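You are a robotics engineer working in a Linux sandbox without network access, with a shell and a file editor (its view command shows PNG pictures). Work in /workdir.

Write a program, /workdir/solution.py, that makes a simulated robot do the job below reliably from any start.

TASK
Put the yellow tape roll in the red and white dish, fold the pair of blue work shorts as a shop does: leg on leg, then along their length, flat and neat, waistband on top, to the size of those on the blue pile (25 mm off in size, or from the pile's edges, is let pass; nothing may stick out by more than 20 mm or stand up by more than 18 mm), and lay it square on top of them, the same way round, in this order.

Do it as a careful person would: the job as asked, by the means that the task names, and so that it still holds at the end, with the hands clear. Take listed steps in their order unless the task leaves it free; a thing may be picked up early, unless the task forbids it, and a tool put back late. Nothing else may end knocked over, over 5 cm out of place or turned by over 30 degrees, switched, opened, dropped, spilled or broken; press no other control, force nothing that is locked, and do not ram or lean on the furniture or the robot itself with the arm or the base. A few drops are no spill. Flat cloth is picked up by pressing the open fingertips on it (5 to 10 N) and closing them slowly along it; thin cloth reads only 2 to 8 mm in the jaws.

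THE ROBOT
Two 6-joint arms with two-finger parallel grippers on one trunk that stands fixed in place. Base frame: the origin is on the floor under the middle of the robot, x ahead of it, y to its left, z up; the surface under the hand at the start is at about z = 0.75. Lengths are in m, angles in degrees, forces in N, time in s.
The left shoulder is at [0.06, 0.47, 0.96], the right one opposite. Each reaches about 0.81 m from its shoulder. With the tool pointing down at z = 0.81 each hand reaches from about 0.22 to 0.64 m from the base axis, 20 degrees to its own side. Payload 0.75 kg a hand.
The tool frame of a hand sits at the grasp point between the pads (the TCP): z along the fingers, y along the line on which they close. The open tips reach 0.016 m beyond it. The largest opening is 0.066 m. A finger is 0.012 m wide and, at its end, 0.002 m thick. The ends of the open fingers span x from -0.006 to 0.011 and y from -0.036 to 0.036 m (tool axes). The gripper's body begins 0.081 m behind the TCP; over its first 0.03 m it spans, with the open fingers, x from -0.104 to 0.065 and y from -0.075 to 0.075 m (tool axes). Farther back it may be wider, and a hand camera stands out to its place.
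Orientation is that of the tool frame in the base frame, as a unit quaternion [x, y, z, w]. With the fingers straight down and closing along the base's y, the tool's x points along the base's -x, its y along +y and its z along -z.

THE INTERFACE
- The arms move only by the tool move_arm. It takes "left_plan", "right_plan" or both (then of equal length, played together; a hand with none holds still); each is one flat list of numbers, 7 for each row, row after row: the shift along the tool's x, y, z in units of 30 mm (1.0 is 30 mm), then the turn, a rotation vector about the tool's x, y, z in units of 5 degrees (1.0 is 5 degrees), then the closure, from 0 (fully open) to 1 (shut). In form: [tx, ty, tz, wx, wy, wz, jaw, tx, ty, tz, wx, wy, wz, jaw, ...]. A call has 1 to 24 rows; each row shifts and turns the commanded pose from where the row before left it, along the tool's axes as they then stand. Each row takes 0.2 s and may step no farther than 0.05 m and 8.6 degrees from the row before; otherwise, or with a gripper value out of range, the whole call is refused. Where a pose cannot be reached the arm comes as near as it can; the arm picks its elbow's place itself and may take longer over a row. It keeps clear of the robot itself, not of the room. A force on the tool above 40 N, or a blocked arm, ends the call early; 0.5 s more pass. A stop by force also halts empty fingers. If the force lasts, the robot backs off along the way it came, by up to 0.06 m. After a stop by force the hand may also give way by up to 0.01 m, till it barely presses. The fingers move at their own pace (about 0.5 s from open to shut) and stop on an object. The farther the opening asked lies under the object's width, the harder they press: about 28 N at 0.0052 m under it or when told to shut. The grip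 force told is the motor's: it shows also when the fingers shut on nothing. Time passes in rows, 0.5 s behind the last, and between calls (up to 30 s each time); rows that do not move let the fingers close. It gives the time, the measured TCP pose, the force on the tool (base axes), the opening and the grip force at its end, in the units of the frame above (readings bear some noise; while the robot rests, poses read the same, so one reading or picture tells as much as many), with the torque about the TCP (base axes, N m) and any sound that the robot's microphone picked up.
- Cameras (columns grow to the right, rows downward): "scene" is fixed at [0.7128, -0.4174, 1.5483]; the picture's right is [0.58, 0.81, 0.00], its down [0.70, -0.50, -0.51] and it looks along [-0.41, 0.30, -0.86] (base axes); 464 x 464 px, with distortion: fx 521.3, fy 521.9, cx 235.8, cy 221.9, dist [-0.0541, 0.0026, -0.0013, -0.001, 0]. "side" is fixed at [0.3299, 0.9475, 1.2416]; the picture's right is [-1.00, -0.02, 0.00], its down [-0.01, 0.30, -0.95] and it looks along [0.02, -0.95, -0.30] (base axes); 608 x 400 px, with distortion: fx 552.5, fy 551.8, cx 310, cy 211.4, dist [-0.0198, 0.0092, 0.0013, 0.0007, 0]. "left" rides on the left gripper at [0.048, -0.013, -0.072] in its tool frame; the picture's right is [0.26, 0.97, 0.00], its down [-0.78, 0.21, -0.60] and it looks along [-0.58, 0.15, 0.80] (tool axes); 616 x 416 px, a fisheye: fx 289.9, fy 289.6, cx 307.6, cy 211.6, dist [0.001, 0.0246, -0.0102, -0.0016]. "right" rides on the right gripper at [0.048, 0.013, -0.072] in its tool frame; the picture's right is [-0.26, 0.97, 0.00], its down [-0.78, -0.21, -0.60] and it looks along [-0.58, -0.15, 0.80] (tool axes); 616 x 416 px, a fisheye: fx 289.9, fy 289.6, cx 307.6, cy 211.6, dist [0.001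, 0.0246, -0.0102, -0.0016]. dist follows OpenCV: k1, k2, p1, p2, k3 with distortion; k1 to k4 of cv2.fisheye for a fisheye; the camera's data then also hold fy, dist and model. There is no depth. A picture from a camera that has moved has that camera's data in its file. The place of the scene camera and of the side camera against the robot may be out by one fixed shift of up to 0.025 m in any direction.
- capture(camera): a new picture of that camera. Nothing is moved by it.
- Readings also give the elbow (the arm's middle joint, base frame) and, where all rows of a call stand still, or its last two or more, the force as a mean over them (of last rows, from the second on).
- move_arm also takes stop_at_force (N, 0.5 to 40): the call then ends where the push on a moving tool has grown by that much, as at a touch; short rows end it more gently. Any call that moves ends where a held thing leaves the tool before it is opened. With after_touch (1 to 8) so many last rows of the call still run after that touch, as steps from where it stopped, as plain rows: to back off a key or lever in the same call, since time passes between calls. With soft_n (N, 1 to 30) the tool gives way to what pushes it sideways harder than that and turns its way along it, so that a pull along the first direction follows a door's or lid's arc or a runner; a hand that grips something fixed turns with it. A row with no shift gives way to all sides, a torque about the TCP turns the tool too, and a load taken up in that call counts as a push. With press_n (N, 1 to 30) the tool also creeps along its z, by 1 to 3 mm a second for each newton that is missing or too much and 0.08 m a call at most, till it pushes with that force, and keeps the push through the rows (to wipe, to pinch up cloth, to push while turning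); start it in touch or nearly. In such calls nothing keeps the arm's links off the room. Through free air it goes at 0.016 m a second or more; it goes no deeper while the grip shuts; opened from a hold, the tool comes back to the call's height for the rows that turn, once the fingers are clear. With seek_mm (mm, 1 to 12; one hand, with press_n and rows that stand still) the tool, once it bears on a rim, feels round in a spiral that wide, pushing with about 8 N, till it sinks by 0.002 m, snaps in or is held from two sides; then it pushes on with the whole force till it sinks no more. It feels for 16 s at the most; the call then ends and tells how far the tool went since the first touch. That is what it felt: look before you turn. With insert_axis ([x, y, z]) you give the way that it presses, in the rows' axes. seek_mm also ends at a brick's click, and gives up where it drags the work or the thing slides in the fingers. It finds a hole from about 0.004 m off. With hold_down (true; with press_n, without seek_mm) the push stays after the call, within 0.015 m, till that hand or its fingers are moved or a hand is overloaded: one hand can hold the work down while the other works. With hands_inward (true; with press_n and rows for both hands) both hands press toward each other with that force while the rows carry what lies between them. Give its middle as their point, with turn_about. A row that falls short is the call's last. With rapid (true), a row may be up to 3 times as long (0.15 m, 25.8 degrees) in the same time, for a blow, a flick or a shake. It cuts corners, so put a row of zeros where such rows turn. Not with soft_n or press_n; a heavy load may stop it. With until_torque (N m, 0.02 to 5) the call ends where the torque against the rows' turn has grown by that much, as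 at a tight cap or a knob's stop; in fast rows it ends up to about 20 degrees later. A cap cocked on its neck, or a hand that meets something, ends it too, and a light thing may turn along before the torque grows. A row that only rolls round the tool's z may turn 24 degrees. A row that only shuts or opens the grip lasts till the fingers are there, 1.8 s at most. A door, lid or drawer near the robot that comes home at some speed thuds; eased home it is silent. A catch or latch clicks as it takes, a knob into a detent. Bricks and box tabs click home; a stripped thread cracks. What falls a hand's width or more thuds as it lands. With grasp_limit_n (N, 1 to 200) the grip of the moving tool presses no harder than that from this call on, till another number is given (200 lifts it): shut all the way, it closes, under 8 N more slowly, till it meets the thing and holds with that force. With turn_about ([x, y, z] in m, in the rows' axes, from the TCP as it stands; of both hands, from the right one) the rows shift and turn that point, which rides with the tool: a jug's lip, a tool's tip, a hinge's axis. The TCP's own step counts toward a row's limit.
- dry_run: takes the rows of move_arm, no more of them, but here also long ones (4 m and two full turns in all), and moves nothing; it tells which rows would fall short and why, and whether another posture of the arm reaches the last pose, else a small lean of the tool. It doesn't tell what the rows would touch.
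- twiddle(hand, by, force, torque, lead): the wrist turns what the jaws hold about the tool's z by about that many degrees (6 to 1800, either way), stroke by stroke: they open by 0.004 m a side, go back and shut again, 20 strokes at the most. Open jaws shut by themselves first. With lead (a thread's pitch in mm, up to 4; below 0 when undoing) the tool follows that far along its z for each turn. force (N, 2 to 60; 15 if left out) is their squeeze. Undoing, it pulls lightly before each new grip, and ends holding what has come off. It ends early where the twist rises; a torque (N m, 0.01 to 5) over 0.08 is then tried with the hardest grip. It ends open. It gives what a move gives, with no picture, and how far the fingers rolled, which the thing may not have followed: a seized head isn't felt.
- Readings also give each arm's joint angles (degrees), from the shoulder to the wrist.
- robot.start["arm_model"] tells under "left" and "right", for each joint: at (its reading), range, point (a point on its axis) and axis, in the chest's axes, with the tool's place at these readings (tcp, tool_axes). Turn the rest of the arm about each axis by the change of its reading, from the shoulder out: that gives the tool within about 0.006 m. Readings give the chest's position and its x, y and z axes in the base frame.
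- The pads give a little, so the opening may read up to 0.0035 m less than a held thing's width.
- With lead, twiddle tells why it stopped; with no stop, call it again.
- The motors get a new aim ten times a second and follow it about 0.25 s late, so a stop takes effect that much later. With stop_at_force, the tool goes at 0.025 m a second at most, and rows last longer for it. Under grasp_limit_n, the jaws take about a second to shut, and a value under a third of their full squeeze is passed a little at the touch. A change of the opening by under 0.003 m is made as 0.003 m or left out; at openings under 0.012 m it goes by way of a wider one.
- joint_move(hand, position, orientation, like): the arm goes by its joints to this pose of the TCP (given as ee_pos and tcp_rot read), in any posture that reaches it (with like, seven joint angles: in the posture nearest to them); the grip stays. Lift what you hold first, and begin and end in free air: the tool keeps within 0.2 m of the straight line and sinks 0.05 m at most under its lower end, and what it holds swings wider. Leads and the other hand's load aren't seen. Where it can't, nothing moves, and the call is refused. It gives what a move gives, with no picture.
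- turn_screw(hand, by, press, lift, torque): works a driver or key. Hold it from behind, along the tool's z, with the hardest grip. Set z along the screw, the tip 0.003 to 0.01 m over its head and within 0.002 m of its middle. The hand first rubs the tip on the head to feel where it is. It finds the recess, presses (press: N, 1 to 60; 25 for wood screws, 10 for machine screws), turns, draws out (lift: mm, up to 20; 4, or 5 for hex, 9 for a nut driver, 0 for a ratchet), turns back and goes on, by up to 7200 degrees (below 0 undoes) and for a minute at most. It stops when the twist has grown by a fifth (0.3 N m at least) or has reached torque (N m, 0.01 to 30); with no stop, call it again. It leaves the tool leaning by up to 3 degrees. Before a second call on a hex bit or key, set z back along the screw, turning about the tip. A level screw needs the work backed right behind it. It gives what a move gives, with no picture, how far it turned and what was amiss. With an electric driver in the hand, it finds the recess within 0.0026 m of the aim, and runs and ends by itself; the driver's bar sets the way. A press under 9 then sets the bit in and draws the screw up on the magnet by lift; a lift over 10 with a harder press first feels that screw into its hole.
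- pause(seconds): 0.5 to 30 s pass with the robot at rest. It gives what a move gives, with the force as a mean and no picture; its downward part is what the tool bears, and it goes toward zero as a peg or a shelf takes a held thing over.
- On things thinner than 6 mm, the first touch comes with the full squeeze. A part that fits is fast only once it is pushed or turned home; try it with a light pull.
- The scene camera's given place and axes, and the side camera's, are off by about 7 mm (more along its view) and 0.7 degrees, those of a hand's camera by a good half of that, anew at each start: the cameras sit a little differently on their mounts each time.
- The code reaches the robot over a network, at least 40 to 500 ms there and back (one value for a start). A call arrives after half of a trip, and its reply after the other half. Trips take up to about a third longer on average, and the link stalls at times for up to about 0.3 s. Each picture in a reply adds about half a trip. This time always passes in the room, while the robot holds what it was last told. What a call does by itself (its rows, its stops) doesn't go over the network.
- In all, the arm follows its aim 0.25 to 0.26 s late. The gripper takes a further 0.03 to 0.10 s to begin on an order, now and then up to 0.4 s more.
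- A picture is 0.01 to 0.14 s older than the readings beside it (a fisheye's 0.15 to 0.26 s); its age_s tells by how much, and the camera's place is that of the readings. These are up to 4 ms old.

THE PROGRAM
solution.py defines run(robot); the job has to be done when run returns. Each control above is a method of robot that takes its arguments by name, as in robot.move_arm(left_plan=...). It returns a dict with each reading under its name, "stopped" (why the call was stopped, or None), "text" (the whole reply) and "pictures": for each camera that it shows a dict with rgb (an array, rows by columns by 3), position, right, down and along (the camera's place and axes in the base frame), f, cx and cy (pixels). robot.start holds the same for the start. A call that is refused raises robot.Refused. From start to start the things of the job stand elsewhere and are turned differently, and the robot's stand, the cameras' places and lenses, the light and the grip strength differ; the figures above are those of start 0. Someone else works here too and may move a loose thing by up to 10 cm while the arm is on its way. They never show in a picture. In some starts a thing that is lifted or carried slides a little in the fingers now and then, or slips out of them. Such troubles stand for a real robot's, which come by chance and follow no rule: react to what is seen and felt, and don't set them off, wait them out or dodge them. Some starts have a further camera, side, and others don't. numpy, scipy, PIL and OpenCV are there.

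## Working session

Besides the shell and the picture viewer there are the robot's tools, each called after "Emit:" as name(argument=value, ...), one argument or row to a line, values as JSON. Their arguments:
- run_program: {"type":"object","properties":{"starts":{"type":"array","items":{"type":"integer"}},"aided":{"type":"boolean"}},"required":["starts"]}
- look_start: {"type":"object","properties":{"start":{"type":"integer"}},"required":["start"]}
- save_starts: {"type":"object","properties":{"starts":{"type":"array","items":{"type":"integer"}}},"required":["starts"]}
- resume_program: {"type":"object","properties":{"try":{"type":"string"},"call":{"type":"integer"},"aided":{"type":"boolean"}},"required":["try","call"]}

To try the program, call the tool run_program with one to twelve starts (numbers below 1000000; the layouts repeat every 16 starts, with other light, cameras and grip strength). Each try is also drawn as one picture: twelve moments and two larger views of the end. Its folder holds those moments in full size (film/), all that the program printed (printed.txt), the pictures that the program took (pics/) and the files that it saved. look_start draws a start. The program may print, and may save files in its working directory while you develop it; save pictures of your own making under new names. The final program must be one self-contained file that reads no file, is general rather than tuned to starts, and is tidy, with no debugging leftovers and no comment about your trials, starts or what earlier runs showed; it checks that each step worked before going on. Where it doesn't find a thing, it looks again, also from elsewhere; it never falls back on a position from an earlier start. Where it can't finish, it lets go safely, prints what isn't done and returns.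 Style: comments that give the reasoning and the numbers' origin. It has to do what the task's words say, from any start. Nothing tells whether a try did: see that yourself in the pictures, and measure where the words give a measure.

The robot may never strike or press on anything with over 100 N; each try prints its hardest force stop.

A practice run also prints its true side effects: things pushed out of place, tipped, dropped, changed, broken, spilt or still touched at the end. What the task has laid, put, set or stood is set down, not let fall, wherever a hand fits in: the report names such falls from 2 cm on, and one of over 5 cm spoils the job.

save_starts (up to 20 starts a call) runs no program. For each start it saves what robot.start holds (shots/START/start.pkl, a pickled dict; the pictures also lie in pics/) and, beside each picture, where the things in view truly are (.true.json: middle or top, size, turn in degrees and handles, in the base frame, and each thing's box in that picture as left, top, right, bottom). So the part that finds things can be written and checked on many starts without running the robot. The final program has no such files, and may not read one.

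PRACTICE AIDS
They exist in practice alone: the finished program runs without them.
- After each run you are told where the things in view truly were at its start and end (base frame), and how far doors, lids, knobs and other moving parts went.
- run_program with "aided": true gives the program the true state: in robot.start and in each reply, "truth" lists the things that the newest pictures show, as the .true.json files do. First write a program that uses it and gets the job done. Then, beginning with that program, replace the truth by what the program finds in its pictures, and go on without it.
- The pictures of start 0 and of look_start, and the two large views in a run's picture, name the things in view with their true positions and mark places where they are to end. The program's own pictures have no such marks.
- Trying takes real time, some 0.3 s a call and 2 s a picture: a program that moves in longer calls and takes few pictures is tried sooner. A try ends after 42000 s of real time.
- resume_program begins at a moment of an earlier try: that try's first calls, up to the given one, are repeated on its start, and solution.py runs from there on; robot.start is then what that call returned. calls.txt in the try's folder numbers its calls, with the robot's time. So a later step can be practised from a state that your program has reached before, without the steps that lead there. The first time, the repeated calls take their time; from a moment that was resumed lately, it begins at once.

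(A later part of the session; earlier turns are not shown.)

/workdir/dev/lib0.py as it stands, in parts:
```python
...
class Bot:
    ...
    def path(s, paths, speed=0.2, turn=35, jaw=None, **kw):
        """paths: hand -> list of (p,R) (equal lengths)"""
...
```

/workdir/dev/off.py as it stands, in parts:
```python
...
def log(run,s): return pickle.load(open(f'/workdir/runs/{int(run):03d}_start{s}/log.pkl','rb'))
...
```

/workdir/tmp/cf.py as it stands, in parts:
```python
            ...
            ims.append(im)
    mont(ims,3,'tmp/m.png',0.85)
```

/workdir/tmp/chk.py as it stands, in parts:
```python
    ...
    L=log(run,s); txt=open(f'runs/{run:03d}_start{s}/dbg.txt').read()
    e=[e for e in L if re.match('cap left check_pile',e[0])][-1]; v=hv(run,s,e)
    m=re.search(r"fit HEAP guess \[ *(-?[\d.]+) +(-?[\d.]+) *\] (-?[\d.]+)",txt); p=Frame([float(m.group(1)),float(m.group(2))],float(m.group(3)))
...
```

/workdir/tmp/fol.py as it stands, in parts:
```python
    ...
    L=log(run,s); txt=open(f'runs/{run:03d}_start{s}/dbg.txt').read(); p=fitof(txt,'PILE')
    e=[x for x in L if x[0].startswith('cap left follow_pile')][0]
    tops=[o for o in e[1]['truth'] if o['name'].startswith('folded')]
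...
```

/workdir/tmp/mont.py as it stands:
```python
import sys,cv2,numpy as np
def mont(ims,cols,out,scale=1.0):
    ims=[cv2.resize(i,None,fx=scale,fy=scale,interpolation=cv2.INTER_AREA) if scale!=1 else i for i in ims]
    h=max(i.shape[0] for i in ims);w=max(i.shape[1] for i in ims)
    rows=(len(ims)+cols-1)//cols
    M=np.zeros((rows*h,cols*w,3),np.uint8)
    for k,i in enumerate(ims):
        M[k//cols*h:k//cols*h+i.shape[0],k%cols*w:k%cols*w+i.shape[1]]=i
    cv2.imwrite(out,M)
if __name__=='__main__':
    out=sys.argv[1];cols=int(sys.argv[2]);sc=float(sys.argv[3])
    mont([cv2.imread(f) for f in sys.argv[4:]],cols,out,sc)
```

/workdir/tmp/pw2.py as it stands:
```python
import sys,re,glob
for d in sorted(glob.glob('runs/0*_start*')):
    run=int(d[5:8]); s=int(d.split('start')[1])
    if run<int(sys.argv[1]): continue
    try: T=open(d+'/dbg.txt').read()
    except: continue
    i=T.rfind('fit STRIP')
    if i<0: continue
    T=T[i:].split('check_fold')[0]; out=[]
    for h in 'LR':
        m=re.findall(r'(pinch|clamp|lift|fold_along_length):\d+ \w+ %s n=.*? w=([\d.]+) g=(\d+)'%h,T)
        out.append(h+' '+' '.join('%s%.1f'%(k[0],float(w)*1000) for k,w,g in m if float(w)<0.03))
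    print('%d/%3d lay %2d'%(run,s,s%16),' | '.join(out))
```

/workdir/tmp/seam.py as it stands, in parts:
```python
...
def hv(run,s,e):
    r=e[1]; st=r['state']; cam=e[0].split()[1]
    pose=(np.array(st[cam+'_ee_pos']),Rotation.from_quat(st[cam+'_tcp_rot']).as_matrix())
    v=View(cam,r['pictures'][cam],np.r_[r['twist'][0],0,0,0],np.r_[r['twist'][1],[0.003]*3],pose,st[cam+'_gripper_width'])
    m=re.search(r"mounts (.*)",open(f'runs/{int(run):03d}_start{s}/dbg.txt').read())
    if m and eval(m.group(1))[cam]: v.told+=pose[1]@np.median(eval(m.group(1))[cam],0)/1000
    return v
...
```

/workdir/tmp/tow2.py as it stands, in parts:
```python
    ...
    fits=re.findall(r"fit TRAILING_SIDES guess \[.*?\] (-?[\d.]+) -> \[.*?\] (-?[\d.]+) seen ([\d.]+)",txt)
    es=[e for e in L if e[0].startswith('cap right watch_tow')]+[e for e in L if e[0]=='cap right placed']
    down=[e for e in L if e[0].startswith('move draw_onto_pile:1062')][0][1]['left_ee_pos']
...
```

```bash
cd /workdir; python3 tmp/tow3.py 31; python3 tmp/fin.py 31 | grep -v "^    rel" | cut -c1-250; for s in 101 112 113 116 119 126 127 131 86 88 89 98; do echo -n "$s: "; grep -h "fit BAND\|fit PILE_CORNER" runs/031_start$s/dbg.txt | sed 's/guess//; s/ [lr][ei][fg].*//' | tr '\n' ' '; echo; done;  python3 tmp/pw2.py 31
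```

```text
86 pile 0.373 0.540  1 angle -1.6 (-1.6) centre [-11, -5] [-10, -4] tcp [22, -41] res [[5,-6],[-11,12],[-8,-19],[-8,3],[23,9]] moved 
88 pile 0.421 0.521 -1 angle -2.0 (-1.9) centre [-2, -10] [-1, -10] tcp [27, -37] res [[-2,-2],[-7,-6],[2,-14],[5,2],[2,20]] moved 
89 pile 0.362 0.538  1 angle -4.9 (-3.9) centre [-5, -10] [-1, -12] tcp [26, -55] res [[1,-4],[-10,5],[-3,-2],[5,-1],[8,2]] moved 
98 pile 0.372 0.513  4 angle -1.8 (-0.4) centre [-2, -4] [4, -6] tcp [26, -46] res [[-10,-12],[-10,19],[1,-12],[-2,-17],[21,23]] moved 
101 pile 0.364 0.530  6 angle 0.0 (-1.1) centre [0, -7] [3, -5] tcp [18, -35] res [[6,-3],[-1,-7],[2,-8],[-4,6],[-3,13]] moved [0, 0, 0, 48, 48, 48, 48]
112 pile 0.358 0.531  2 angle -1.4 (-1.5) centre [-2, -9] [0, -8] tcp [24, -40] res [[2,-4],[-2,-2],[2,-5],[0,2],[-1,10]] moved 
113 pile 0.389 0.516  0 angle 0.3 (-0.4) centre [-3, 2] [1, 4] tcp [23, -40] res [[0,-8],[-10,3],[3,-17],[-8,-3],[15,25]] moved 
116 pile 0.386 0.521  1 angle -0.8 (-1.0) centre [-12, -5] [-9, -5] tcp [23, -39] res [[10,-1],[-14,-11],[-3,-5],[2,3],[5,13]] moved 
119 pile 0.353 0.547  1 angle -3.6 (-3.5) centre [-17, -1] [-16, -1] tcp [23, -38] res [[-2,-5],[-11,6],[-2,-18],[-6,-7],[21,24]] moved 
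126 pile 0.490 0.530  6 angle 0.1 (-0.1) centre [6, -13] [6, -13] tcp [24, -29] res [[18,3],[-5,4],[-21,2],[-5,-2],[12,-6]] moved 
127 pile 0.442 0.519  5 angle -5.1 (-4.7) centre [-18, -5] [-13, -6] tcp [17, -35] res [[0,-6],[-10,2],[0,-6],[14,12],[-5,-1]] moved [0, 0, 0, 4, 4, 5, 5]
131 pile 0.395 0.512  3 angle -1.7 (-0.2) centre [15, -6] [18, -8] tcp [24, -39] res [[1,-16],[-10,14],[1,-4],[-8,-6],[15,13]] moved 
== 86  pile moved [-1, 0] 0.0 fit err [-3, 1] 0.1 
   ext [[262, -24, 15], [3, -10, 8], [-20, -273, -1], [206, -315, 2]] hemL,R [170, -332, 1] [206, -315, 2] waistR,L [258, -202, 4] [243, -224, 9] neck [261, -33, 19]
== 88  pile moved [0, 0] 0.0 fit err [12, 0] -0.9 
   ext [[283, -28, 17], [5, -11, 10], [-10, -295, -2], [193, -309, 2]] hemL,R [151, -333, -6] [193, -309, 2] waistR,L [279, -210, 4] [257, -226, 15] neck [281, -35, 24]
== 89  pile moved [0, 1] 0.0 fit err [-4, -13] -0.3 
   ext [[280, -30, 17], [13, -7, 19], [-21, -277, 15], [187, -329, 5]] hemL,R [154, -327, -10] [187, -329, 5] waistR,L [274, -220, 5] [258, -220, 16] neck [280, -30, 17]
== 98  pile moved [0, 0] 0.0 fit err [8, -2] 0.7 
   ext [[213, -300, 1], [280, -26, 11], [-3, -15, 12], [-11, -265, 16]] hemL,R [174, -305, 1] [213, -300, 1] waistR,L [273, -222, 6] [256, -209, 17] neck [280, -26, 11]
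== 101  pile moved [-41, 24] 6.0 fit err [-4, 6] 0.0 
   ext [[179, -375, -31], [327, -63, -4], [61, -34, 12], [25, -316, -5]] hemL,R [179, -375, -31] [214, -348, -18] waistR,L [305, -244, -21] [302, -260, -3] neck [327, -68, 5]
== 112  pile moved [0, 0] 0.0 fit err [-1, 1] -0.4 
   ext [[191, -317, 9], [282, -20, 10], [8, -14, 12], [-3, -293, -2]] hemL,R [151, -327, -14] [191, -317, 9] waistR,L [275, -207, 3] [264, -215, 14] neck [280, -23, 20]
== 113  pile moved [0, 0] 0.0 fit err [10, -2] -0.1 
   ext [[274, -13, 10], [0, -11, 11], [-8, -282, 5], [211, -290, 6]] hemL,R [176, -320, -2] [211, -290, 6] waistR,L [267, -198, 3] [261, -214, 9] neck [275, -20, 17]
== 116  pile moved [0, 0] 0.0 fit err [0, 3] 0.2 
   ext [[189, -310, 9], [265, -15, 10], [5, -8, 17], [-23, -299, 5]] hemL,R [137, -333, -27] [189, -310, 9] waistR,L [268, -201, 3] [262, -209, 11] neck [263, -18, 19]
== 119  pile moved [0, 0] 0.0 fit err [-6, 2] 0.5 
   ext [[267, -26, 8], [-5, -1, 8], [-32, -270, 11], [193, -298, 7]] hemL,R [163, -318, 7] [193, -298, 7] waistR,L [252, -212, 4] [234, -219, 13] neck [265, -33, 15]
== 126  pile moved [0, 0] 0.0 fit err [0, 9] -0.7 
   ext [[216, -337, -27], [260, -17, 9], [27, -15, 17], [5, -294, -2]] hemL,R [149, -321, -31] [216, -337, -27] waistR,L [279, -212, 0] [249, -185, 42] neck [260, -17, 9]
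== 127  pile moved [-4, 2] 1.0 fit err [2, 3] -0.3 
   ext [[162, -329, 3], [279, -25, 17], [7, -3, 16], [-32, -273, -3]] hemL,R [142, -318, -11] [162, -329, 3] waistR,L [275, -207, 5] [252, -224, 13] neck [277, -33, 23]
== 131  pile moved [0, 0] 0.0 fit err [8, 1] -0.3 
   ext [[223, -312, -20], [296, -21, 5], [24, -22, 12], [6, -273, 14]] hemL,R [188, -321, -2] [223, -312, -20] waistR,L [283, -213, -31] [283, -195, 29] neck [296, -21, 5]
101:     fit BAND_CORNER  [0.436 0.322] -48.0 -> [0.435 0.322] -47.2 seen 0.31     fit PILE_CORNER  [0.158 0.713] 2.0 -> [0.156 0.707] 2.9 seen 0.10 
112:     fit BAND_CORNER  [0.448 0.322] -48.0 -> [0.431 0.318] -44.5 seen 0.31     fit PILE_CORNER  [0.214 0.688] 0.6 -> [0.213 0.691] -0.2 seen 0.24 
113:     fit BAND_CORNER  [0.436 0.322] -48.0 -> [0.436 0.318] -47.4 seen 0.23     fit PILE_CORNER  [0.248 0.68 ] 2.9 -> [0.248 0.678] 3.6 seen 0.23 
116:     fit BAND_CORNER  [0.41  0.317] -40.5 -> [0.407 0.32 ] -38.9 seen 0.31     fit PILE_CORNER  [0.243 0.679] 2.2 -> [0.242 0.682] 1.2 seen 0.21 
119:     fit BAND_CORNER  [0.422 0.326] -44.2 -> [0.422 0.324] -44.7 seen 0.27     fit PILE_CORNER  [0.217 0.698] -2.5 -> [0.212 0.701] -3.3 seen 0.23 
126:     fit BAND_CORNER  [0.446 0.338] -44.2 -> [0.437 0.336] -42.2 seen 0.23     fit PILE_CORNER  [0.337 0.686] 3.3 -> [0.335 0.686] 3.5 seen 0.23 
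127:     fit BAND_CORNER  [0.397 0.296] -36.8 -> [0.414 0.295] -40.6 seen 0.26     fit PILE_CORNER  [0.281 0.678] 5.7 -> [0.281 0.675] 6.4 seen 0.16 
131:     fit BAND_CORNER  [0.44  0.299] -55.5 -> [0.447 0.306] -55.8 seen 0.31     fit PILE_CORNER  [0.245 0.673] 4.7 -> [0.247 0.67 ] 5.8 seen 0.24 
86:     fit BAND_CORNER  [0.41  0.326] -44.2 -> [0.411 0.327] -44.2 seen 0.30     fit PILE_CORNER  [0.23  0.699] -1.9 -> [0.232 0.699] -1.9 seen 0.24 
88:     fit BAND_CORNER  [0.422 0.314] -44.2 -> [0.425 0.313] -44.9 seen 0.27     fit PILE_CORNER  [0.287 0.691] 1.1 -> [0.287 0.686] 2.5 seen 0.24 
89:     fit BAND_CORNER  [0.422 0.314] -44.2 -> [0.428 0.312] -45.5 seen 0.25     fit PILE_CORNER  [0.23  0.695] -3.3 -> [0.225 0.691] -1.9 seen 0.22 
98:     fit BAND_CORNER  [0.436 0.322] -48.0 -> [0.433 0.325] -45.9 seen 0.24     fit PILE_CORNER  [0.227 0.654] 8.7 -> [0.223 0.658] 7.9 seen 0.22 
31/101 lay  5 L p12.8 c12.8 l10.8 f10.4 f9.6 f9.6 | R p10.4 c10.4 l8.0 f7.6 f6.4 f6.4
31/112 lay  0 L p8.2 c8.0 l7.6 f7.4 f6.8 f6.5 | R p8.6 c8.0 l7.4 f7.2 f5.5 f5.3
31/113 lay  1 L p6.7 c6.7 l6.3 f6.3 f6.0 f6.0 | R p10.0 c10.0 l7.5 f7.5 f6.3 f6.3
31/116 lay  4 L p19.7 p8.0 c8.0 l7.4 f7.2 f6.6 f6.2 | R p22.2 p11.0 c11.0 l10.9 f10.9 f5.4 f5.3
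31/119 lay  7 L p7.3 c7.3 l7.0 f7.0 f7.0 f7.0 | R p7.8 c7.8 l7.5 f7.3 f6.2 f6.2
31/126 lay 14 L p2.3 c2.3 l2.3 p10.3 c10.3 l9.5 f9.5 f2.3 f2.3 | R p7.2 c7.2 l6.8 f6.8 f6.1 f6.1
31/127 lay 15 L p3.5 c3.5 l3.5 p7.4 c7.4 l7.4 f7.4 f7.0 f6.2 | R p10.1 c10.1 l9.0 f9.0 f8.2 f8.2
31/131 lay  3 L p10.3 c10.3 l9.2 f9.2 f8.5 f8.5 | R p7.6 c7.6 l7.1 f7.1 f6.0 f6.0
31/ 86 lay  6 L p11.2 c9.6 l6.9 f6.6 f6.6 f6.3 | R p8.6 c8.6 l7.9 f7.9 f6.9 f6.9
31/ 88 lay  8 L p6.3 c6.3 l6.3 f6.3 f5.9 f5.6 | R p8.9 c8.6 l8.3 f7.9 f6.9 f6.6
31/ 89 lay  9 L p7.8 c7.8 l7.5 f7.5 f6.9 f6.3 | R p9.6 c9.6 l6.9 f6.9 f5.7 f5.4
31/ 98 lay  2 L p7.0 c6.2 l6.2 f6.2 f5.9 f5.9 | R p7.4 c7.0 l7.0 f7.0 f5.9 f5.9
```

```bash
cd /workdir; python3 - <<'E'
import sys,re; sys.path.insert(0,'dev'); sys.path.insert(0,'tmp')
from seam import *
ims=[]
for s in (101,131,126):
    L=log(31,s)
    for tag in ('cap right check_fold','cap left follow_pile','cap right placed','cap left check_pile'):
        e=[e for e in L if e[0].startswith(tag)][-1][1]; im=cv2.rotate(np.asarray(e['pictures'][tag.split()[1]]['rgb'])[...,::-1].copy(),cv2.ROTATE_180)
        if 'placed' in tag: im=cv2.resize(im[30:238,150:458],(616,416))
        cv2.putText(im,'%d %s'%(s,tag[4:]),(5,20),0,0.7,(255,255,255),2); ims.append(im)
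mont(ims,4,'tmp/m.png',0.75)
E
```

```text
(no output)
```

View /workdir/tmp/m.png

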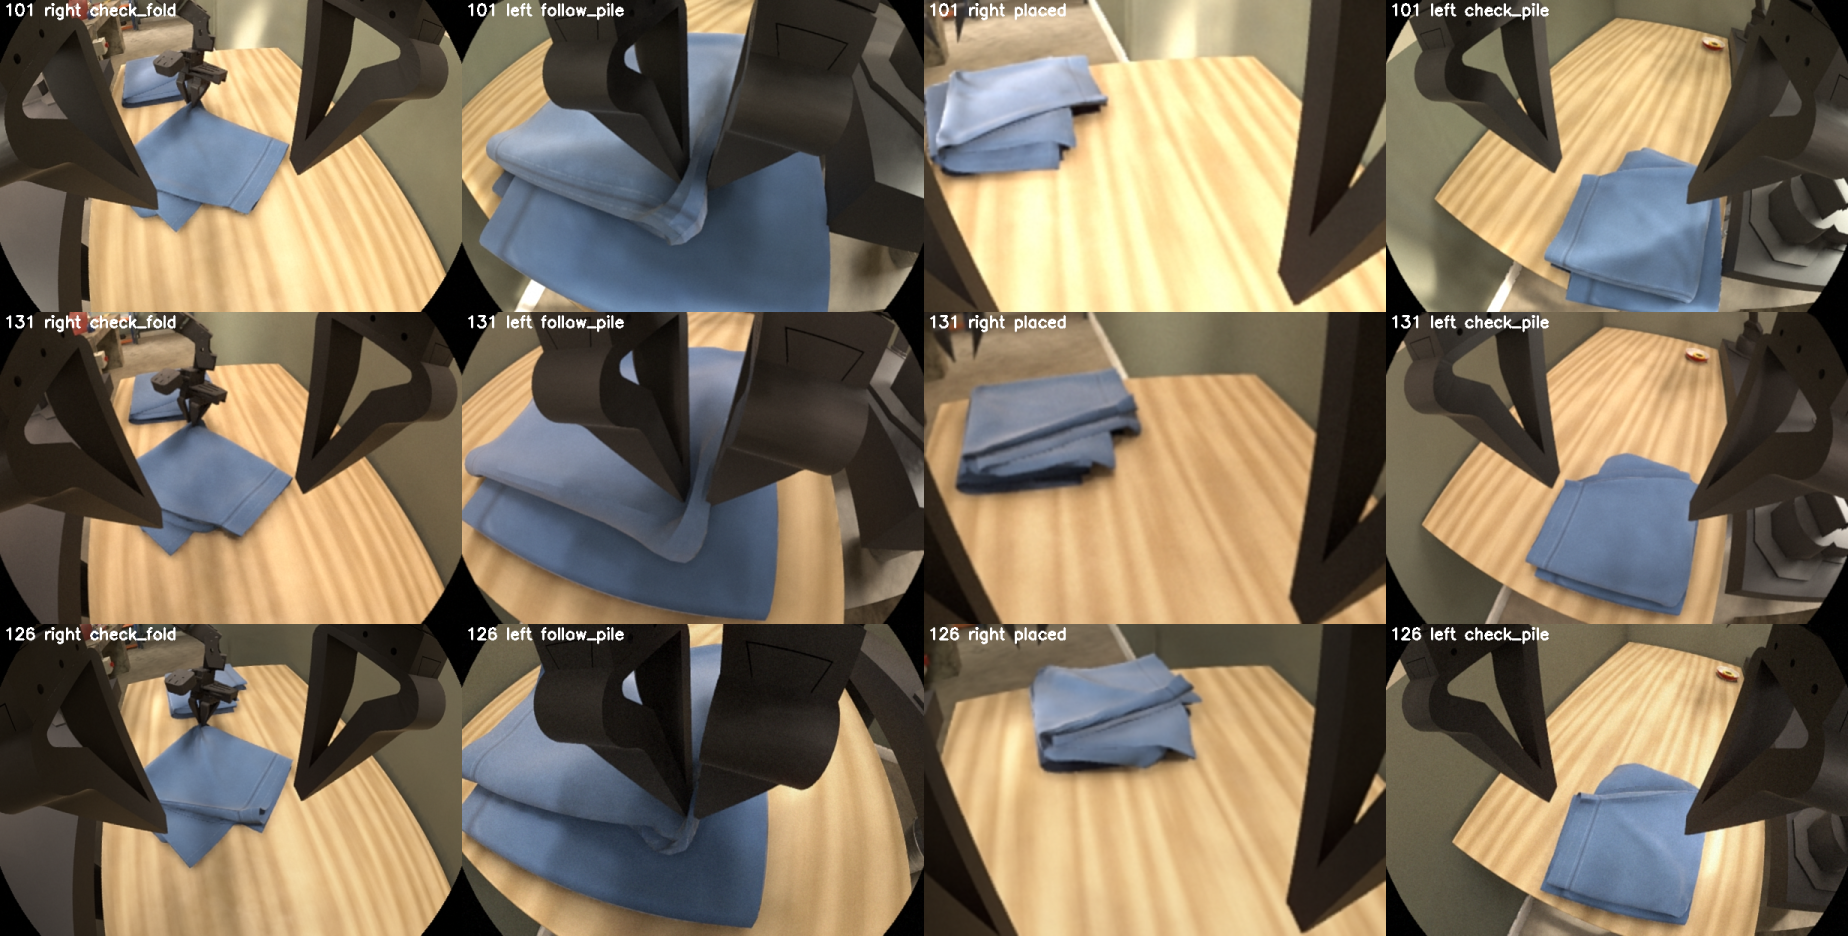

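```bash
cd /workdir; wc -l src/*.py; cat src/f_pile.py
```

```text
  175 src/a_base.py
  277 src/b_vision.py
  231 src/c_arms.py
  138 src/d_tape.py
  252 src/e_fold.py
  106 src/f_pile.py
   33 src/g_run.py
 1212 total
# ---------------------------------------------------------------- onto the pile
# Only the left hand gets to the pile. Hanging from one hand the shorts would fall into pleats, so
# they are drawn there by their lifted corner and steered like a trailer.

MIDDLE = np.array([0.131, -0.155])   # of the folded shorts' weight, in their frame
TOW_GRIP = np.array([0.024, -0.042])   # the left hand's place in that frame; the jaws hold the first 22 mm upright
SWING = 1.8          # lifted over the pile's corner, the shorts swing this much farther than a trailer would
# The hand comes in right over the pile's waist corner, which so meets the closed fold, not the open legs.
ENTRY = np.array([0.303, -0.232])
LAST_LEG = 0.07
SET_HEIGHT = PILE_TOP + 0.04
# The grip's height by the way that is left. The legs sag under the top half, and the pile's waist
# corner, 0.3 m before the end, would catch in them; so they are lifted well over it.
TOW_HEIGHTS = np.array([(0, SET_HEIGHT), (0.07, 0.855), (0.12, 0.855), (0.19, 0.915), (0.32, 0.915), (0.4, 0.855)])
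# Where the cloth stands highest: along the cross fold and at both ends of the waistband. Each pat
# has its u and v, its yaw, its opening and the thickness of the cloth there, pressed flat.
PATS = ((0.022, -0.05, 0, 0.06, 0.005), (0.018, -0.045, 0, 0.026, 0.005), (0.018, -0.14, 0, 0.06, 0.005),
        (0.018, -0.235, 0, 0.06, 0.004), (0.016, -0.235, 0, 0.026, 0.004),
        (0.248, -0.182, -90, 0.026, 0.0), (0.255, -0.032, 0, 0.04, 0.0))


def tow_pose(place, angle, height):
    """The hand turns with the shorts, but stays 15 degrees short of its wrist's stop at 175."""
    yaw = max(angle - 90, heading_of(place[:2] - SHOULDER['left'][:2]) - 160)
    return reaching('left', xyz(place, height), tool(yaw))


def tow_plan(start, pile, skew):
    """The hand's poses on a way that ends square on the pile.

    It has three straight legs. On the long second one the shorts swing into line whatever went
    before, and the heading of the short last one is chosen to leave them square.
    """
    axis, length = heading_of(TOW_GRIP - MIDDLE), np.linalg.norm(TOW_GRIP - MIDDLE)

    def headings(places):
        angles = [LAID.angle]
        for step in np.diff(places, axis=0):
            angles.append(trailing(angles[-1] + axis, step, length) - axis)
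        return angles

    entry, end = pile.to_base([ENTRY, TOW_GRIP])
    # A skew fold turns the top half alone, which is half of the shorts.
    square = pile.angle - SWING - skew / 2
    knees = [end - LAST_LEG * unit(pile.angle + heading) for heading in np.arange(105, 165, 0.5)]
    knee = min(knees, key=lambda knee: abs(wrap(headings([start, entry, knee, end])[-1] - square)))
    places = np.vstack([np.linspace(start, entry, 7)[:-1], np.linspace(entry, knee, 12)[:-1], np.linspace(knee, end, 4)])
    to_go = np.r_[np.cumsum(np.linalg.norm(np.diff(places[::-1], axis=0), axis=1))[::-1], 0]
    return [tow_pose(*step) for step in zip(places, headings(places), np.interp(to_go, *TOW_HEIGHTS.T))]


def follow_pile(arms, pile):
    """Look at the pile's corner just ahead of the hand; from so near, its u is sure to 3 mm."""
    views = [arms.look('left')]
    corner, seen = fit_shape(views, PILE_CORNER, search_shape(views, PILE_CORNER, pile, 0.05, 4), (0.03, 2), 0.012)
    if seen < 0.12:
        return pile
    ahead = pile.to_own(corner.origin)[0]
    # More than the far look can err by means that the cloth has dragged the top pair. That turns
    # it too, so its middle has gone less far, and more along the hand's way, than its corner.
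    dragged = max(0.0, -ahead - 0.008)
    return Frame(pile.to_base((0.8 * ahead, 0.5 * dragged)), pile.angle)


def draw_onto_pile(arms, pile, skew):
    """Gives the pile's frame as it was last seen."""
    poses = tow_plan(arms.place('left')[:2], pile, skew)
    for leg in (poses[:7], poses[7:-1]):
        arms.move({'left': leg}, speed=0.15)
        check_grips(arms, ['left'])
    pile = follow_pile(arms, pile)
    end = tow_pose(pile.to_base(TOW_GRIP), pile.angle, SET_HEIGHT)
    arms.move({'left': [end]}, speed=0.1)
    arms.settle({'left': end}, 0.003)
    arms.grip({'left': 0.033})
    arms.move({'left': [tow_pose(pile.to_base(TOW_GRIP + (back, 0)), pile.angle, SET_HEIGHT + rise)
                        for back, rise in ((-0.01, 0.045), (0.0, 0.065))]})
    return pile


def pat(arms, pile, u, v, yaw, opening, thickness):
    """Press the cloth down with both fingertips; stroking it would pull the layers apart."""
    pose = reaching('left', *tips_at(pile.at(u, v, PILE_TOP + thickness), tool(pile.angle + yaw)))
    arms.move({'left': [raised(pose, 0.06)]}, openings={'left': opening})
    arms.move({'left': [raised(pose, 0.02), pose]}, speed=0.08, touching=True)
    arms.grip({'left': opening}, 2)
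    arms.move({'left': [raised(pose, 0.06)]})


def check_pile(arms, pile):
    """Seen from above, the heap has to show the pile's outline and no cloth far outside it."""
    arms.move({'left': [(pile.at(0.14, -0.05, 1.1), tool(pile.angle - 90))]}, openings={'left': OPEN})
    view = arms.look('left')
    _, seen = fit_shape([view], HEAP, pile, slack=(0.01, 2))
    points = pile.to_own(Border(view, HEAP).points())
    points = points[np.linalg.norm(points - FOLDED.mean(0), axis=1) < 0.4]
    outside = [-cv2.pointPolygonTest(FOLDED.astype(np.float32), tuple(point), True) for point in points]
    if seen < 0.4 or np.percentile(outside, 97) > 0.03:   # 25 mm, and 5 for the measuring
        raise Failed('cloth shows beyond the edges of the pile')


def lay_on_pile(arms, pile, skew):
    pile = draw_onto_pile(arms, pile, skew)
    for where in PATS:
        pat(arms, pile, *where)
    check_pile(arms, pile)
```

```bash
cd /workdir; cat src/e_fold.py
```

```text
# ---------------------------------------------------------------- leg on leg
# The left leg goes onto the right one, which gives the pile's way round. Cloth stays flat where it
# is pulled and rucks where it is pushed, so the shorts are first drawn round by their left side
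# till both hands can reach the right side, where that has to be laid.

CLOTH = TABLE + 0.002
HEM_OPENING = 0.046
HEM_FINGER = np.array([0.016, -0.008])   # the outer finger's place in the hem's corner
HEM_CLOSING = -65                        # and the heading from it to the inner finger
SCOOP_LEAN, SCOOP_TOWARD = 52, -57
SCOOP_DEPTH, SCOOP_RETREAT = 0.024, 0.014
NECK_GOAL = np.array([0.41, 0.32])
SWEEP_RISE = 0.008
FACING = {'left': -90, 'right': 90}      # jaws along the seam, turned so that no wrist meets its stop


def holds_cloth(arms, hands, least=0.0008):
    return all(arms.holds(hand, least) for hand in hands)


def check_grips(arms, hands):
    if not holds_cloth(arms, hands):
        raise Failed('the shorts slipped out of the fingers')


def find_corner(arms, hand, shape, guess, viewpoint):
    """Measure a corner from close by with the hand that is to take it."""
    for height in (0.0, 0.05, 0.1):
        position, axes = viewpoint(guess)
        arms.move({hand: [reaching(hand, position + height * UP, axes)]}, openings={hand: OPEN})
        views = [arms.look(hand)]
        corner, seen = fit_shape(views, shape, search_shape(views, shape, guess, 0.04, 20), first=0.015)
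        if seen > 0.6 * shape.lengths.sum():
            return corner
    raise Failed('a corner of the shorts is not to be seen')


def draw_hem_in(arms, shorts):
    """Slide the left hem toward the middle, into the right hand's reach; say where its corner may be."""
    way = [tips_at(shorts.at(u, v, CLOTH), tool(shorts.angle + yaw))
           for u, v, yaw in ((0.049, 0.242, -90), (0.06, 0.13, -80), (0.095, 0.024, -68))]
    arms.approach({'left': way[0]}, 0.053)
    arms.touch({'left': way[0]}, 4)
    arms.move({'left': way[1:]}, speed=0.12, press_n=4)
    arms.move({'left': [raised(way[-1], 0.1)]})
    return Frame(shorts.to_base((0.006, 0.078)), shorts.angle + 33)


def scoop_pose(corner, inside):
    """The hand leaning sideways, its lower fingertip on the table `inside` of the waist's side."""
    toward = corner.angle + SCOOP_TOWARD
    return tips_at(corner.at(-0.026, -inside, TABLE), tool(toward + 90, SCOOP_LEAN, toward), OPEN / 2 + 0.001)


def take_waist(arms, corner):
    """Slide one finger under the waist's corner; a pinch would leave a lasting crease in the band.

    Gives the place of the grip in the shorts' frame.
    """
    for attempt in range(3):
        corner = find_corner(arms, 'left', WAIST_CORNER, corner, lambda at: raised(scoop_pose(at, -0.03), 0.09))
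        depth = SCOOP_DEPTH + 0.006 * attempt
        start, end = scoop_pose(corner, -0.018), scoop_pose(corner, depth)
        push = dict(insert_axis=(-UP @ start[1]).tolist())
        arms.move({'left': [raised(start, 0.016)]})
        arms.touch({'left': start}, 3 + attempt, **push)
        # Friction on the table holds the soft arm back by some 12 mm.
        arms.move({'left': [scoop_pose(corner, depth + 0.012)]}, speed=0.05, press_n=3 + attempt, **push)
        inside = depth + (corner.to_own(end[0][:2]) - corner.to_own(arms.place('left')[:2]))[1]
        # Closing, the lower finger goes forward too and would ruck the band, so the hand gives way.
        back = xyz(-SCOOP_RETREAT * (attempt == 0) * unit(corner.angle + SCOOP_TOWARD))
        arms.move({'left': [(arms.place('left') + back, end[1])]}, openings={'left': 0.0}, touching=True)
        arms.clamp(['left'])
        arms.lift(['left'], 0.03)
        if holds_cloth(arms, ['left']):
            return np.array([LENGTH - 0.02, WAIST - inside + 0.004])
        arms.move({'left': [raised(start, 0.03)]}, openings={'left': OPEN})
    raise Failed('the waist would not be picked up')


def hem_pose(corner):
    point = corner.at(*HEM_FINGER + HEM_OPENING / 2 * unit(HEM_CLOSING), CLOTH)
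    yaw = corner.angle + HEM_CLOSING + 90
    # It leans only about the line on which the jaws close, so that both fingers bear alike.
    return tips_at(point, reaching('right', point + TIP * UP, tool(yaw), yaw)[1])


def take_hem(arms, corner):
    """Pinch the hem's corner; give the place of the grip in the shorts' frame."""
    for attempt in range(3):
        corner = find_corner(arms, 'right', HEM_CORNER, corner, lambda at: raised(hem_pose(at), 0.1))
        arms.pinch({'right': hem_pose(corner)}, HEM_OPENING, 7 + attempt, 2)
        arms.lift(['right'], 0.03)
        if holds_cloth(arms, ['right']):
            # The leg hangs from where the inner finger came down.
            return (0, HEM) + HEM_FINGER + HEM_OPENING * unit(HEM_CLOSING)
        arms.grip({'right': HEM_OPENING})
    raise Failed('the hem would not be picked up')


def flap_point(shorts, grip, angle, tautness=1.0, base=0.77):
    """Where a grip on the left half is when that stands at an angle from the table."""
    across, height = tautness * grip[1] * unit(angle)
    return shorts.at(grip[0], across, base + height)


def draw_round(arms, shorts, grips):
    """Lift the left half and draw the waist to the left; the right half swings after it. Give its frame."""
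    neck = shorts.to_base((LENGTH, 0))
    hem_yaw = heading_of(-arms.pose('right')[1][:, 0])
    arms.move({'right': [reaching('right', xyz(arms.place('right'), 0.86), tool(hem_yaw))]}, speed=0.16)
    ways = {hand: [] for hand in HANDS}
    for share in (0.1, 0.25, 0.5, 0.75, 1.0):
        step = share * (NECK_GOAL - neck)
        # The right half trails from the neck along a line 29 degrees off the middle seam.
        angle = trailing(shorts.angle + 29, step, 0.42) - 29
        moved = Frame(neck + step - LENGTH * unit(angle), angle)
        toward = angle + SCOOP_TOWARD - 18 * share
        ways['left'].append((flap_point(moved, grips['left'], 32), tool(toward + 90, SCOOP_LEAN + (22 - SCOOP_LEAN) * share, toward)))
        ways['right'].append(reaching('right', flap_point(moved, grips['right'], 60 + 25 * share, 0.95),
                                      tool(hem_yaw + 15 * share)))
    arms.move(ways, speed=0.16)
    check_grips(arms, HANDS)
    # The slack in the lifted half leaves the other one 10 mm and 2 degrees short of that. The right
    # arm may hide most of its outline, but any piece of it that shows improves on this reckoning.
    reckoned = Frame(moved.to_base((-0.008, 0.006)), moved.angle - 2)
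    return fit_shape([arms.look('scene')], LOWER_HALF, reckoned, slack=(0.015, 2.5))[0]


def lay_flap(arms, shorts, grips):
    """Take the left half over the middle seam, a little slack, and lay it on the right one."""
    ways = {hand: [] for hand in HANDS}
    for angle, tautness, base in ((95, 0.9, 0.77), (130, 0.88, 0.77), (160, 0.93, 0.77), (180, 1.01, 0.79)):
        left, right = (flap_point(shorts, grips[hand], angle, tautness, base) for hand in HANDS)
        # The waist's edge has to end up pointing outward, so that hand leans back as far as it can.
        leans = [tool(shorts.angle, lean, shorts.angle + 90) for lean in range(min(25, angle - 90), -1, -1)]
        upright = reaching('left', left, tool(shorts.angle))[1]
        ways['left'].append((left, next((axes for axes in leans if in_reach('left', left, axes)), upright)))
        ways['right'].append(reaching('right', right, tool(shorts.angle - (90 + HEM_CLOSING) * (angle / 90 - 1))))
    arms.move(ways, speed=0.16)
    check_grips(arms, HANDS)
    arms.settle({hand: ways[hand][-1] for hand in HANDS}, 0.007)
    arms.grip({'left': 0.026, 'right': HEM_OPENING})
    clear = left + xyz(0.045 * unit(shorts.angle - 90), 0.004)
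    arms.move({'left': [reaching('left', clear + height * UP, tool(shorts.angle)) for height in (0, 0.07)],
               'right': [raised(ways['right'][-1], height) for height in (0.03, 0.07)]}, speed=0.15)


def stroke_outward(arms, shorts, stations):
    """Brush outward just over the cloth; that unrolls an edge which stayed turned up, and drags nothing."""
    def pose(hand, inside, height):
        u = stations[hand]
        return reaching(hand, shorts.at(u, inside - np.interp(u, *SIDE.T), height), tool(shorts.angle + FACING[hand]))

    starts = {hand: pose(hand, 0.15, CLOTH + TIP + 0.003) for hand in stations}
    arms.approach(starts, 0.04)
    arms.touch(starts, 2)
    heights = {hand: arms.place(hand)[2] + SWEEP_RISE for hand in stations}
    for inside in (0.15, 0.115, 0.075, 0.035, -0.005):
        arms.move({hand: [pose(hand, inside, heights[hand])] for hand in stations}, speed=0.12)
    arms.move({hand: [pose(hand, 0.015, heights[hand] + 0.06)] for hand in stations})


def find_strip(arms, guess):
    for height in (1.05, 1.12):
        arms.move({hand: [reaching(hand, guess.at(u, v, height), tool(guess.angle + FACING[hand]))]
                   for hand, u, v in (('left', 0.36, -0.03), ('right', 0.04, -0.26))}, openings=dict.fromkeys(HANDS, OPEN))
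        views = [arms.look(camera) for camera in HANDS + ('scene',)]
        strip, seen = fit_shape(views, STRIP, search_shape(views, STRIP, guess, 0.06, 10))
        if seen > 0.7:
            return strip
    raise Failed('the legs do not lie on each other')


def fold_leg_on_leg(arms, shorts):
    hem_corner = draw_hem_in(arms, shorts)
    # The slide draws the waist's corner some 20 mm toward the hem.
    grips = {'left': take_waist(arms, Frame(shorts.to_base((LENGTH - 0.02, WAIST)), shorts.angle + 5)),
             'right': take_hem(arms, hem_corner)}
    shorts = draw_round(arms, shorts, grips)
    lay_flap(arms, shorts, grips)
    stroke_outward(arms, shorts, {'left': 0.31, 'right': 0.05})
    arms.move({'left': [PILE_VIEW]}, openings={'left': OPEN})   # out of the other hand's way
    stroke_outward(arms, shorts, {'right': 0.17})
    return shorts


# ---------------------------------------------------------------- along their length
# Both hands pinch the line of the fold and lift it till both ends hang. Laid down backward, the
# legs go under and the waistband lies on top.

# The grips' u and v. A fold at u = 0.202 leaves the waist half as long as the pile. Its bend takes up
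# 3 mm more, and the end that is let go first rolls on by another 9 mm.
FOLD_GRIPS = {'left': (0.205, -0.04), 'right': (0.214, -0.25)}
FOUR_SHEETS = 0.0055              # doubled in the jaws they read 6 mm or more, two of them under 5
LAID = Frame((0.46, 0.31), -48)   # as near to the pile as the right hand can lay it
LAY_DOWN = ((0.27, 1.04), (0.22, 0.99), (0.15, 0.94), (0.025, 0.815), (0.0, 0.795))   # u and z of the grips


def fold_axes(hand, angle):
    """The jaws across the fold. The hands face each other and lean apart, which leaves 40 mm between them."""
    return tool(angle + FACING[hand], 12)


def fold_poses(frame, u, height):
    return {hand: reaching(hand, frame.at(u, v, height), fold_axes(hand, frame.angle)) for hand, (_, v) in FOLD_GRIPS.items()}


def pinch_fold(arms, strip):
    points = {hand: strip.at(*grip, CLOTH + 0.003) for hand, grip in FOLD_GRIPS.items()}
    # A pressing hand creeps away from its shoulder by about 6 mm.
    poses = {hand: tips_at(point + xyz(0.006 * unit(heading_of(SHOULDER[hand] - point))), fold_axes(hand, strip.angle))
             for hand, point in points.items()}
    for force in (8, 10, 12):
        arms.pinch(poses, OPEN, force, 3)
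        arms.lift(poses, 0.03)
        poses = {hand: pose for hand, pose in poses.items() if not holds_cloth(arms, [hand], FOUR_SHEETS)}
        if not poses:
            return
        if force < 12:   # spread the top sheet again, or the next pinch would gather it twice over
            arms.touch(poses, force)
            arms.grip(dict.fromkeys(poses, OPEN), 3, press_n=force)
    check_grips(arms, HANDS)


def check_fold(arms):
    """The waistband has to lie flat on top; give the angle by which it is askew."""
    for spot in ((0.42, -0.10, 1.05), (0.34, -0.16, 1.1)):
        arms.move({'right': [reaching('right', spot, tool(90))]}, openings={'right': OPEN})
        views = [arms.look('right'), arms.look('scene')]
        top, seen = fit_shape(views, BAND_CORNER, search_shape(views, BAND_CORNER, LAID, 0.06, 15))
        if seen > 0.13:
            return top.angle - LAID.angle
    raise Failed('the second fold did not come to lie flat')


def fold_along_length(arms, strip):
    """Ends with the left hand still holding the corner where the two folds meet; gives the fold's skew."""
    pinch_fold(arms, strip)
    top = LAY_DOWN[0][1]
    lifted, hung = strip.to_base((0.29, 0)), LAID.to_base((LAY_DOWN[0][0], 0))
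    arms.move({hand: [pose] for hand, pose in fold_poses(strip, 0.245, 0.92).items()}, speed=0.18)
    stages = [fold_poses(Frame(lifted + share * (hung - lifted), strip.angle + share * (LAID.angle - strip.angle)), 0, top)
              for share in np.linspace(0, 1, 5)]
    arms.move({hand: [stage[hand] for stage in stages] for hand in HANDS}, speed=0.18)
    stages = [fold_poses(LAID, u, height) for u, height in LAY_DOWN[1:]]
    arms.move({hand: [stage[hand] for stage in stages] for hand in HANDS}, speed=0.16)
    check_grips(arms, HANDS)
    arms.grip({'right': 0.033})
    arms.move({'right': [fold_poses(LAID, u, height)['right'] for u, height in ((-0.01, 0.835), (0.03, 0.93))]})
    return check_fold(arms)
```

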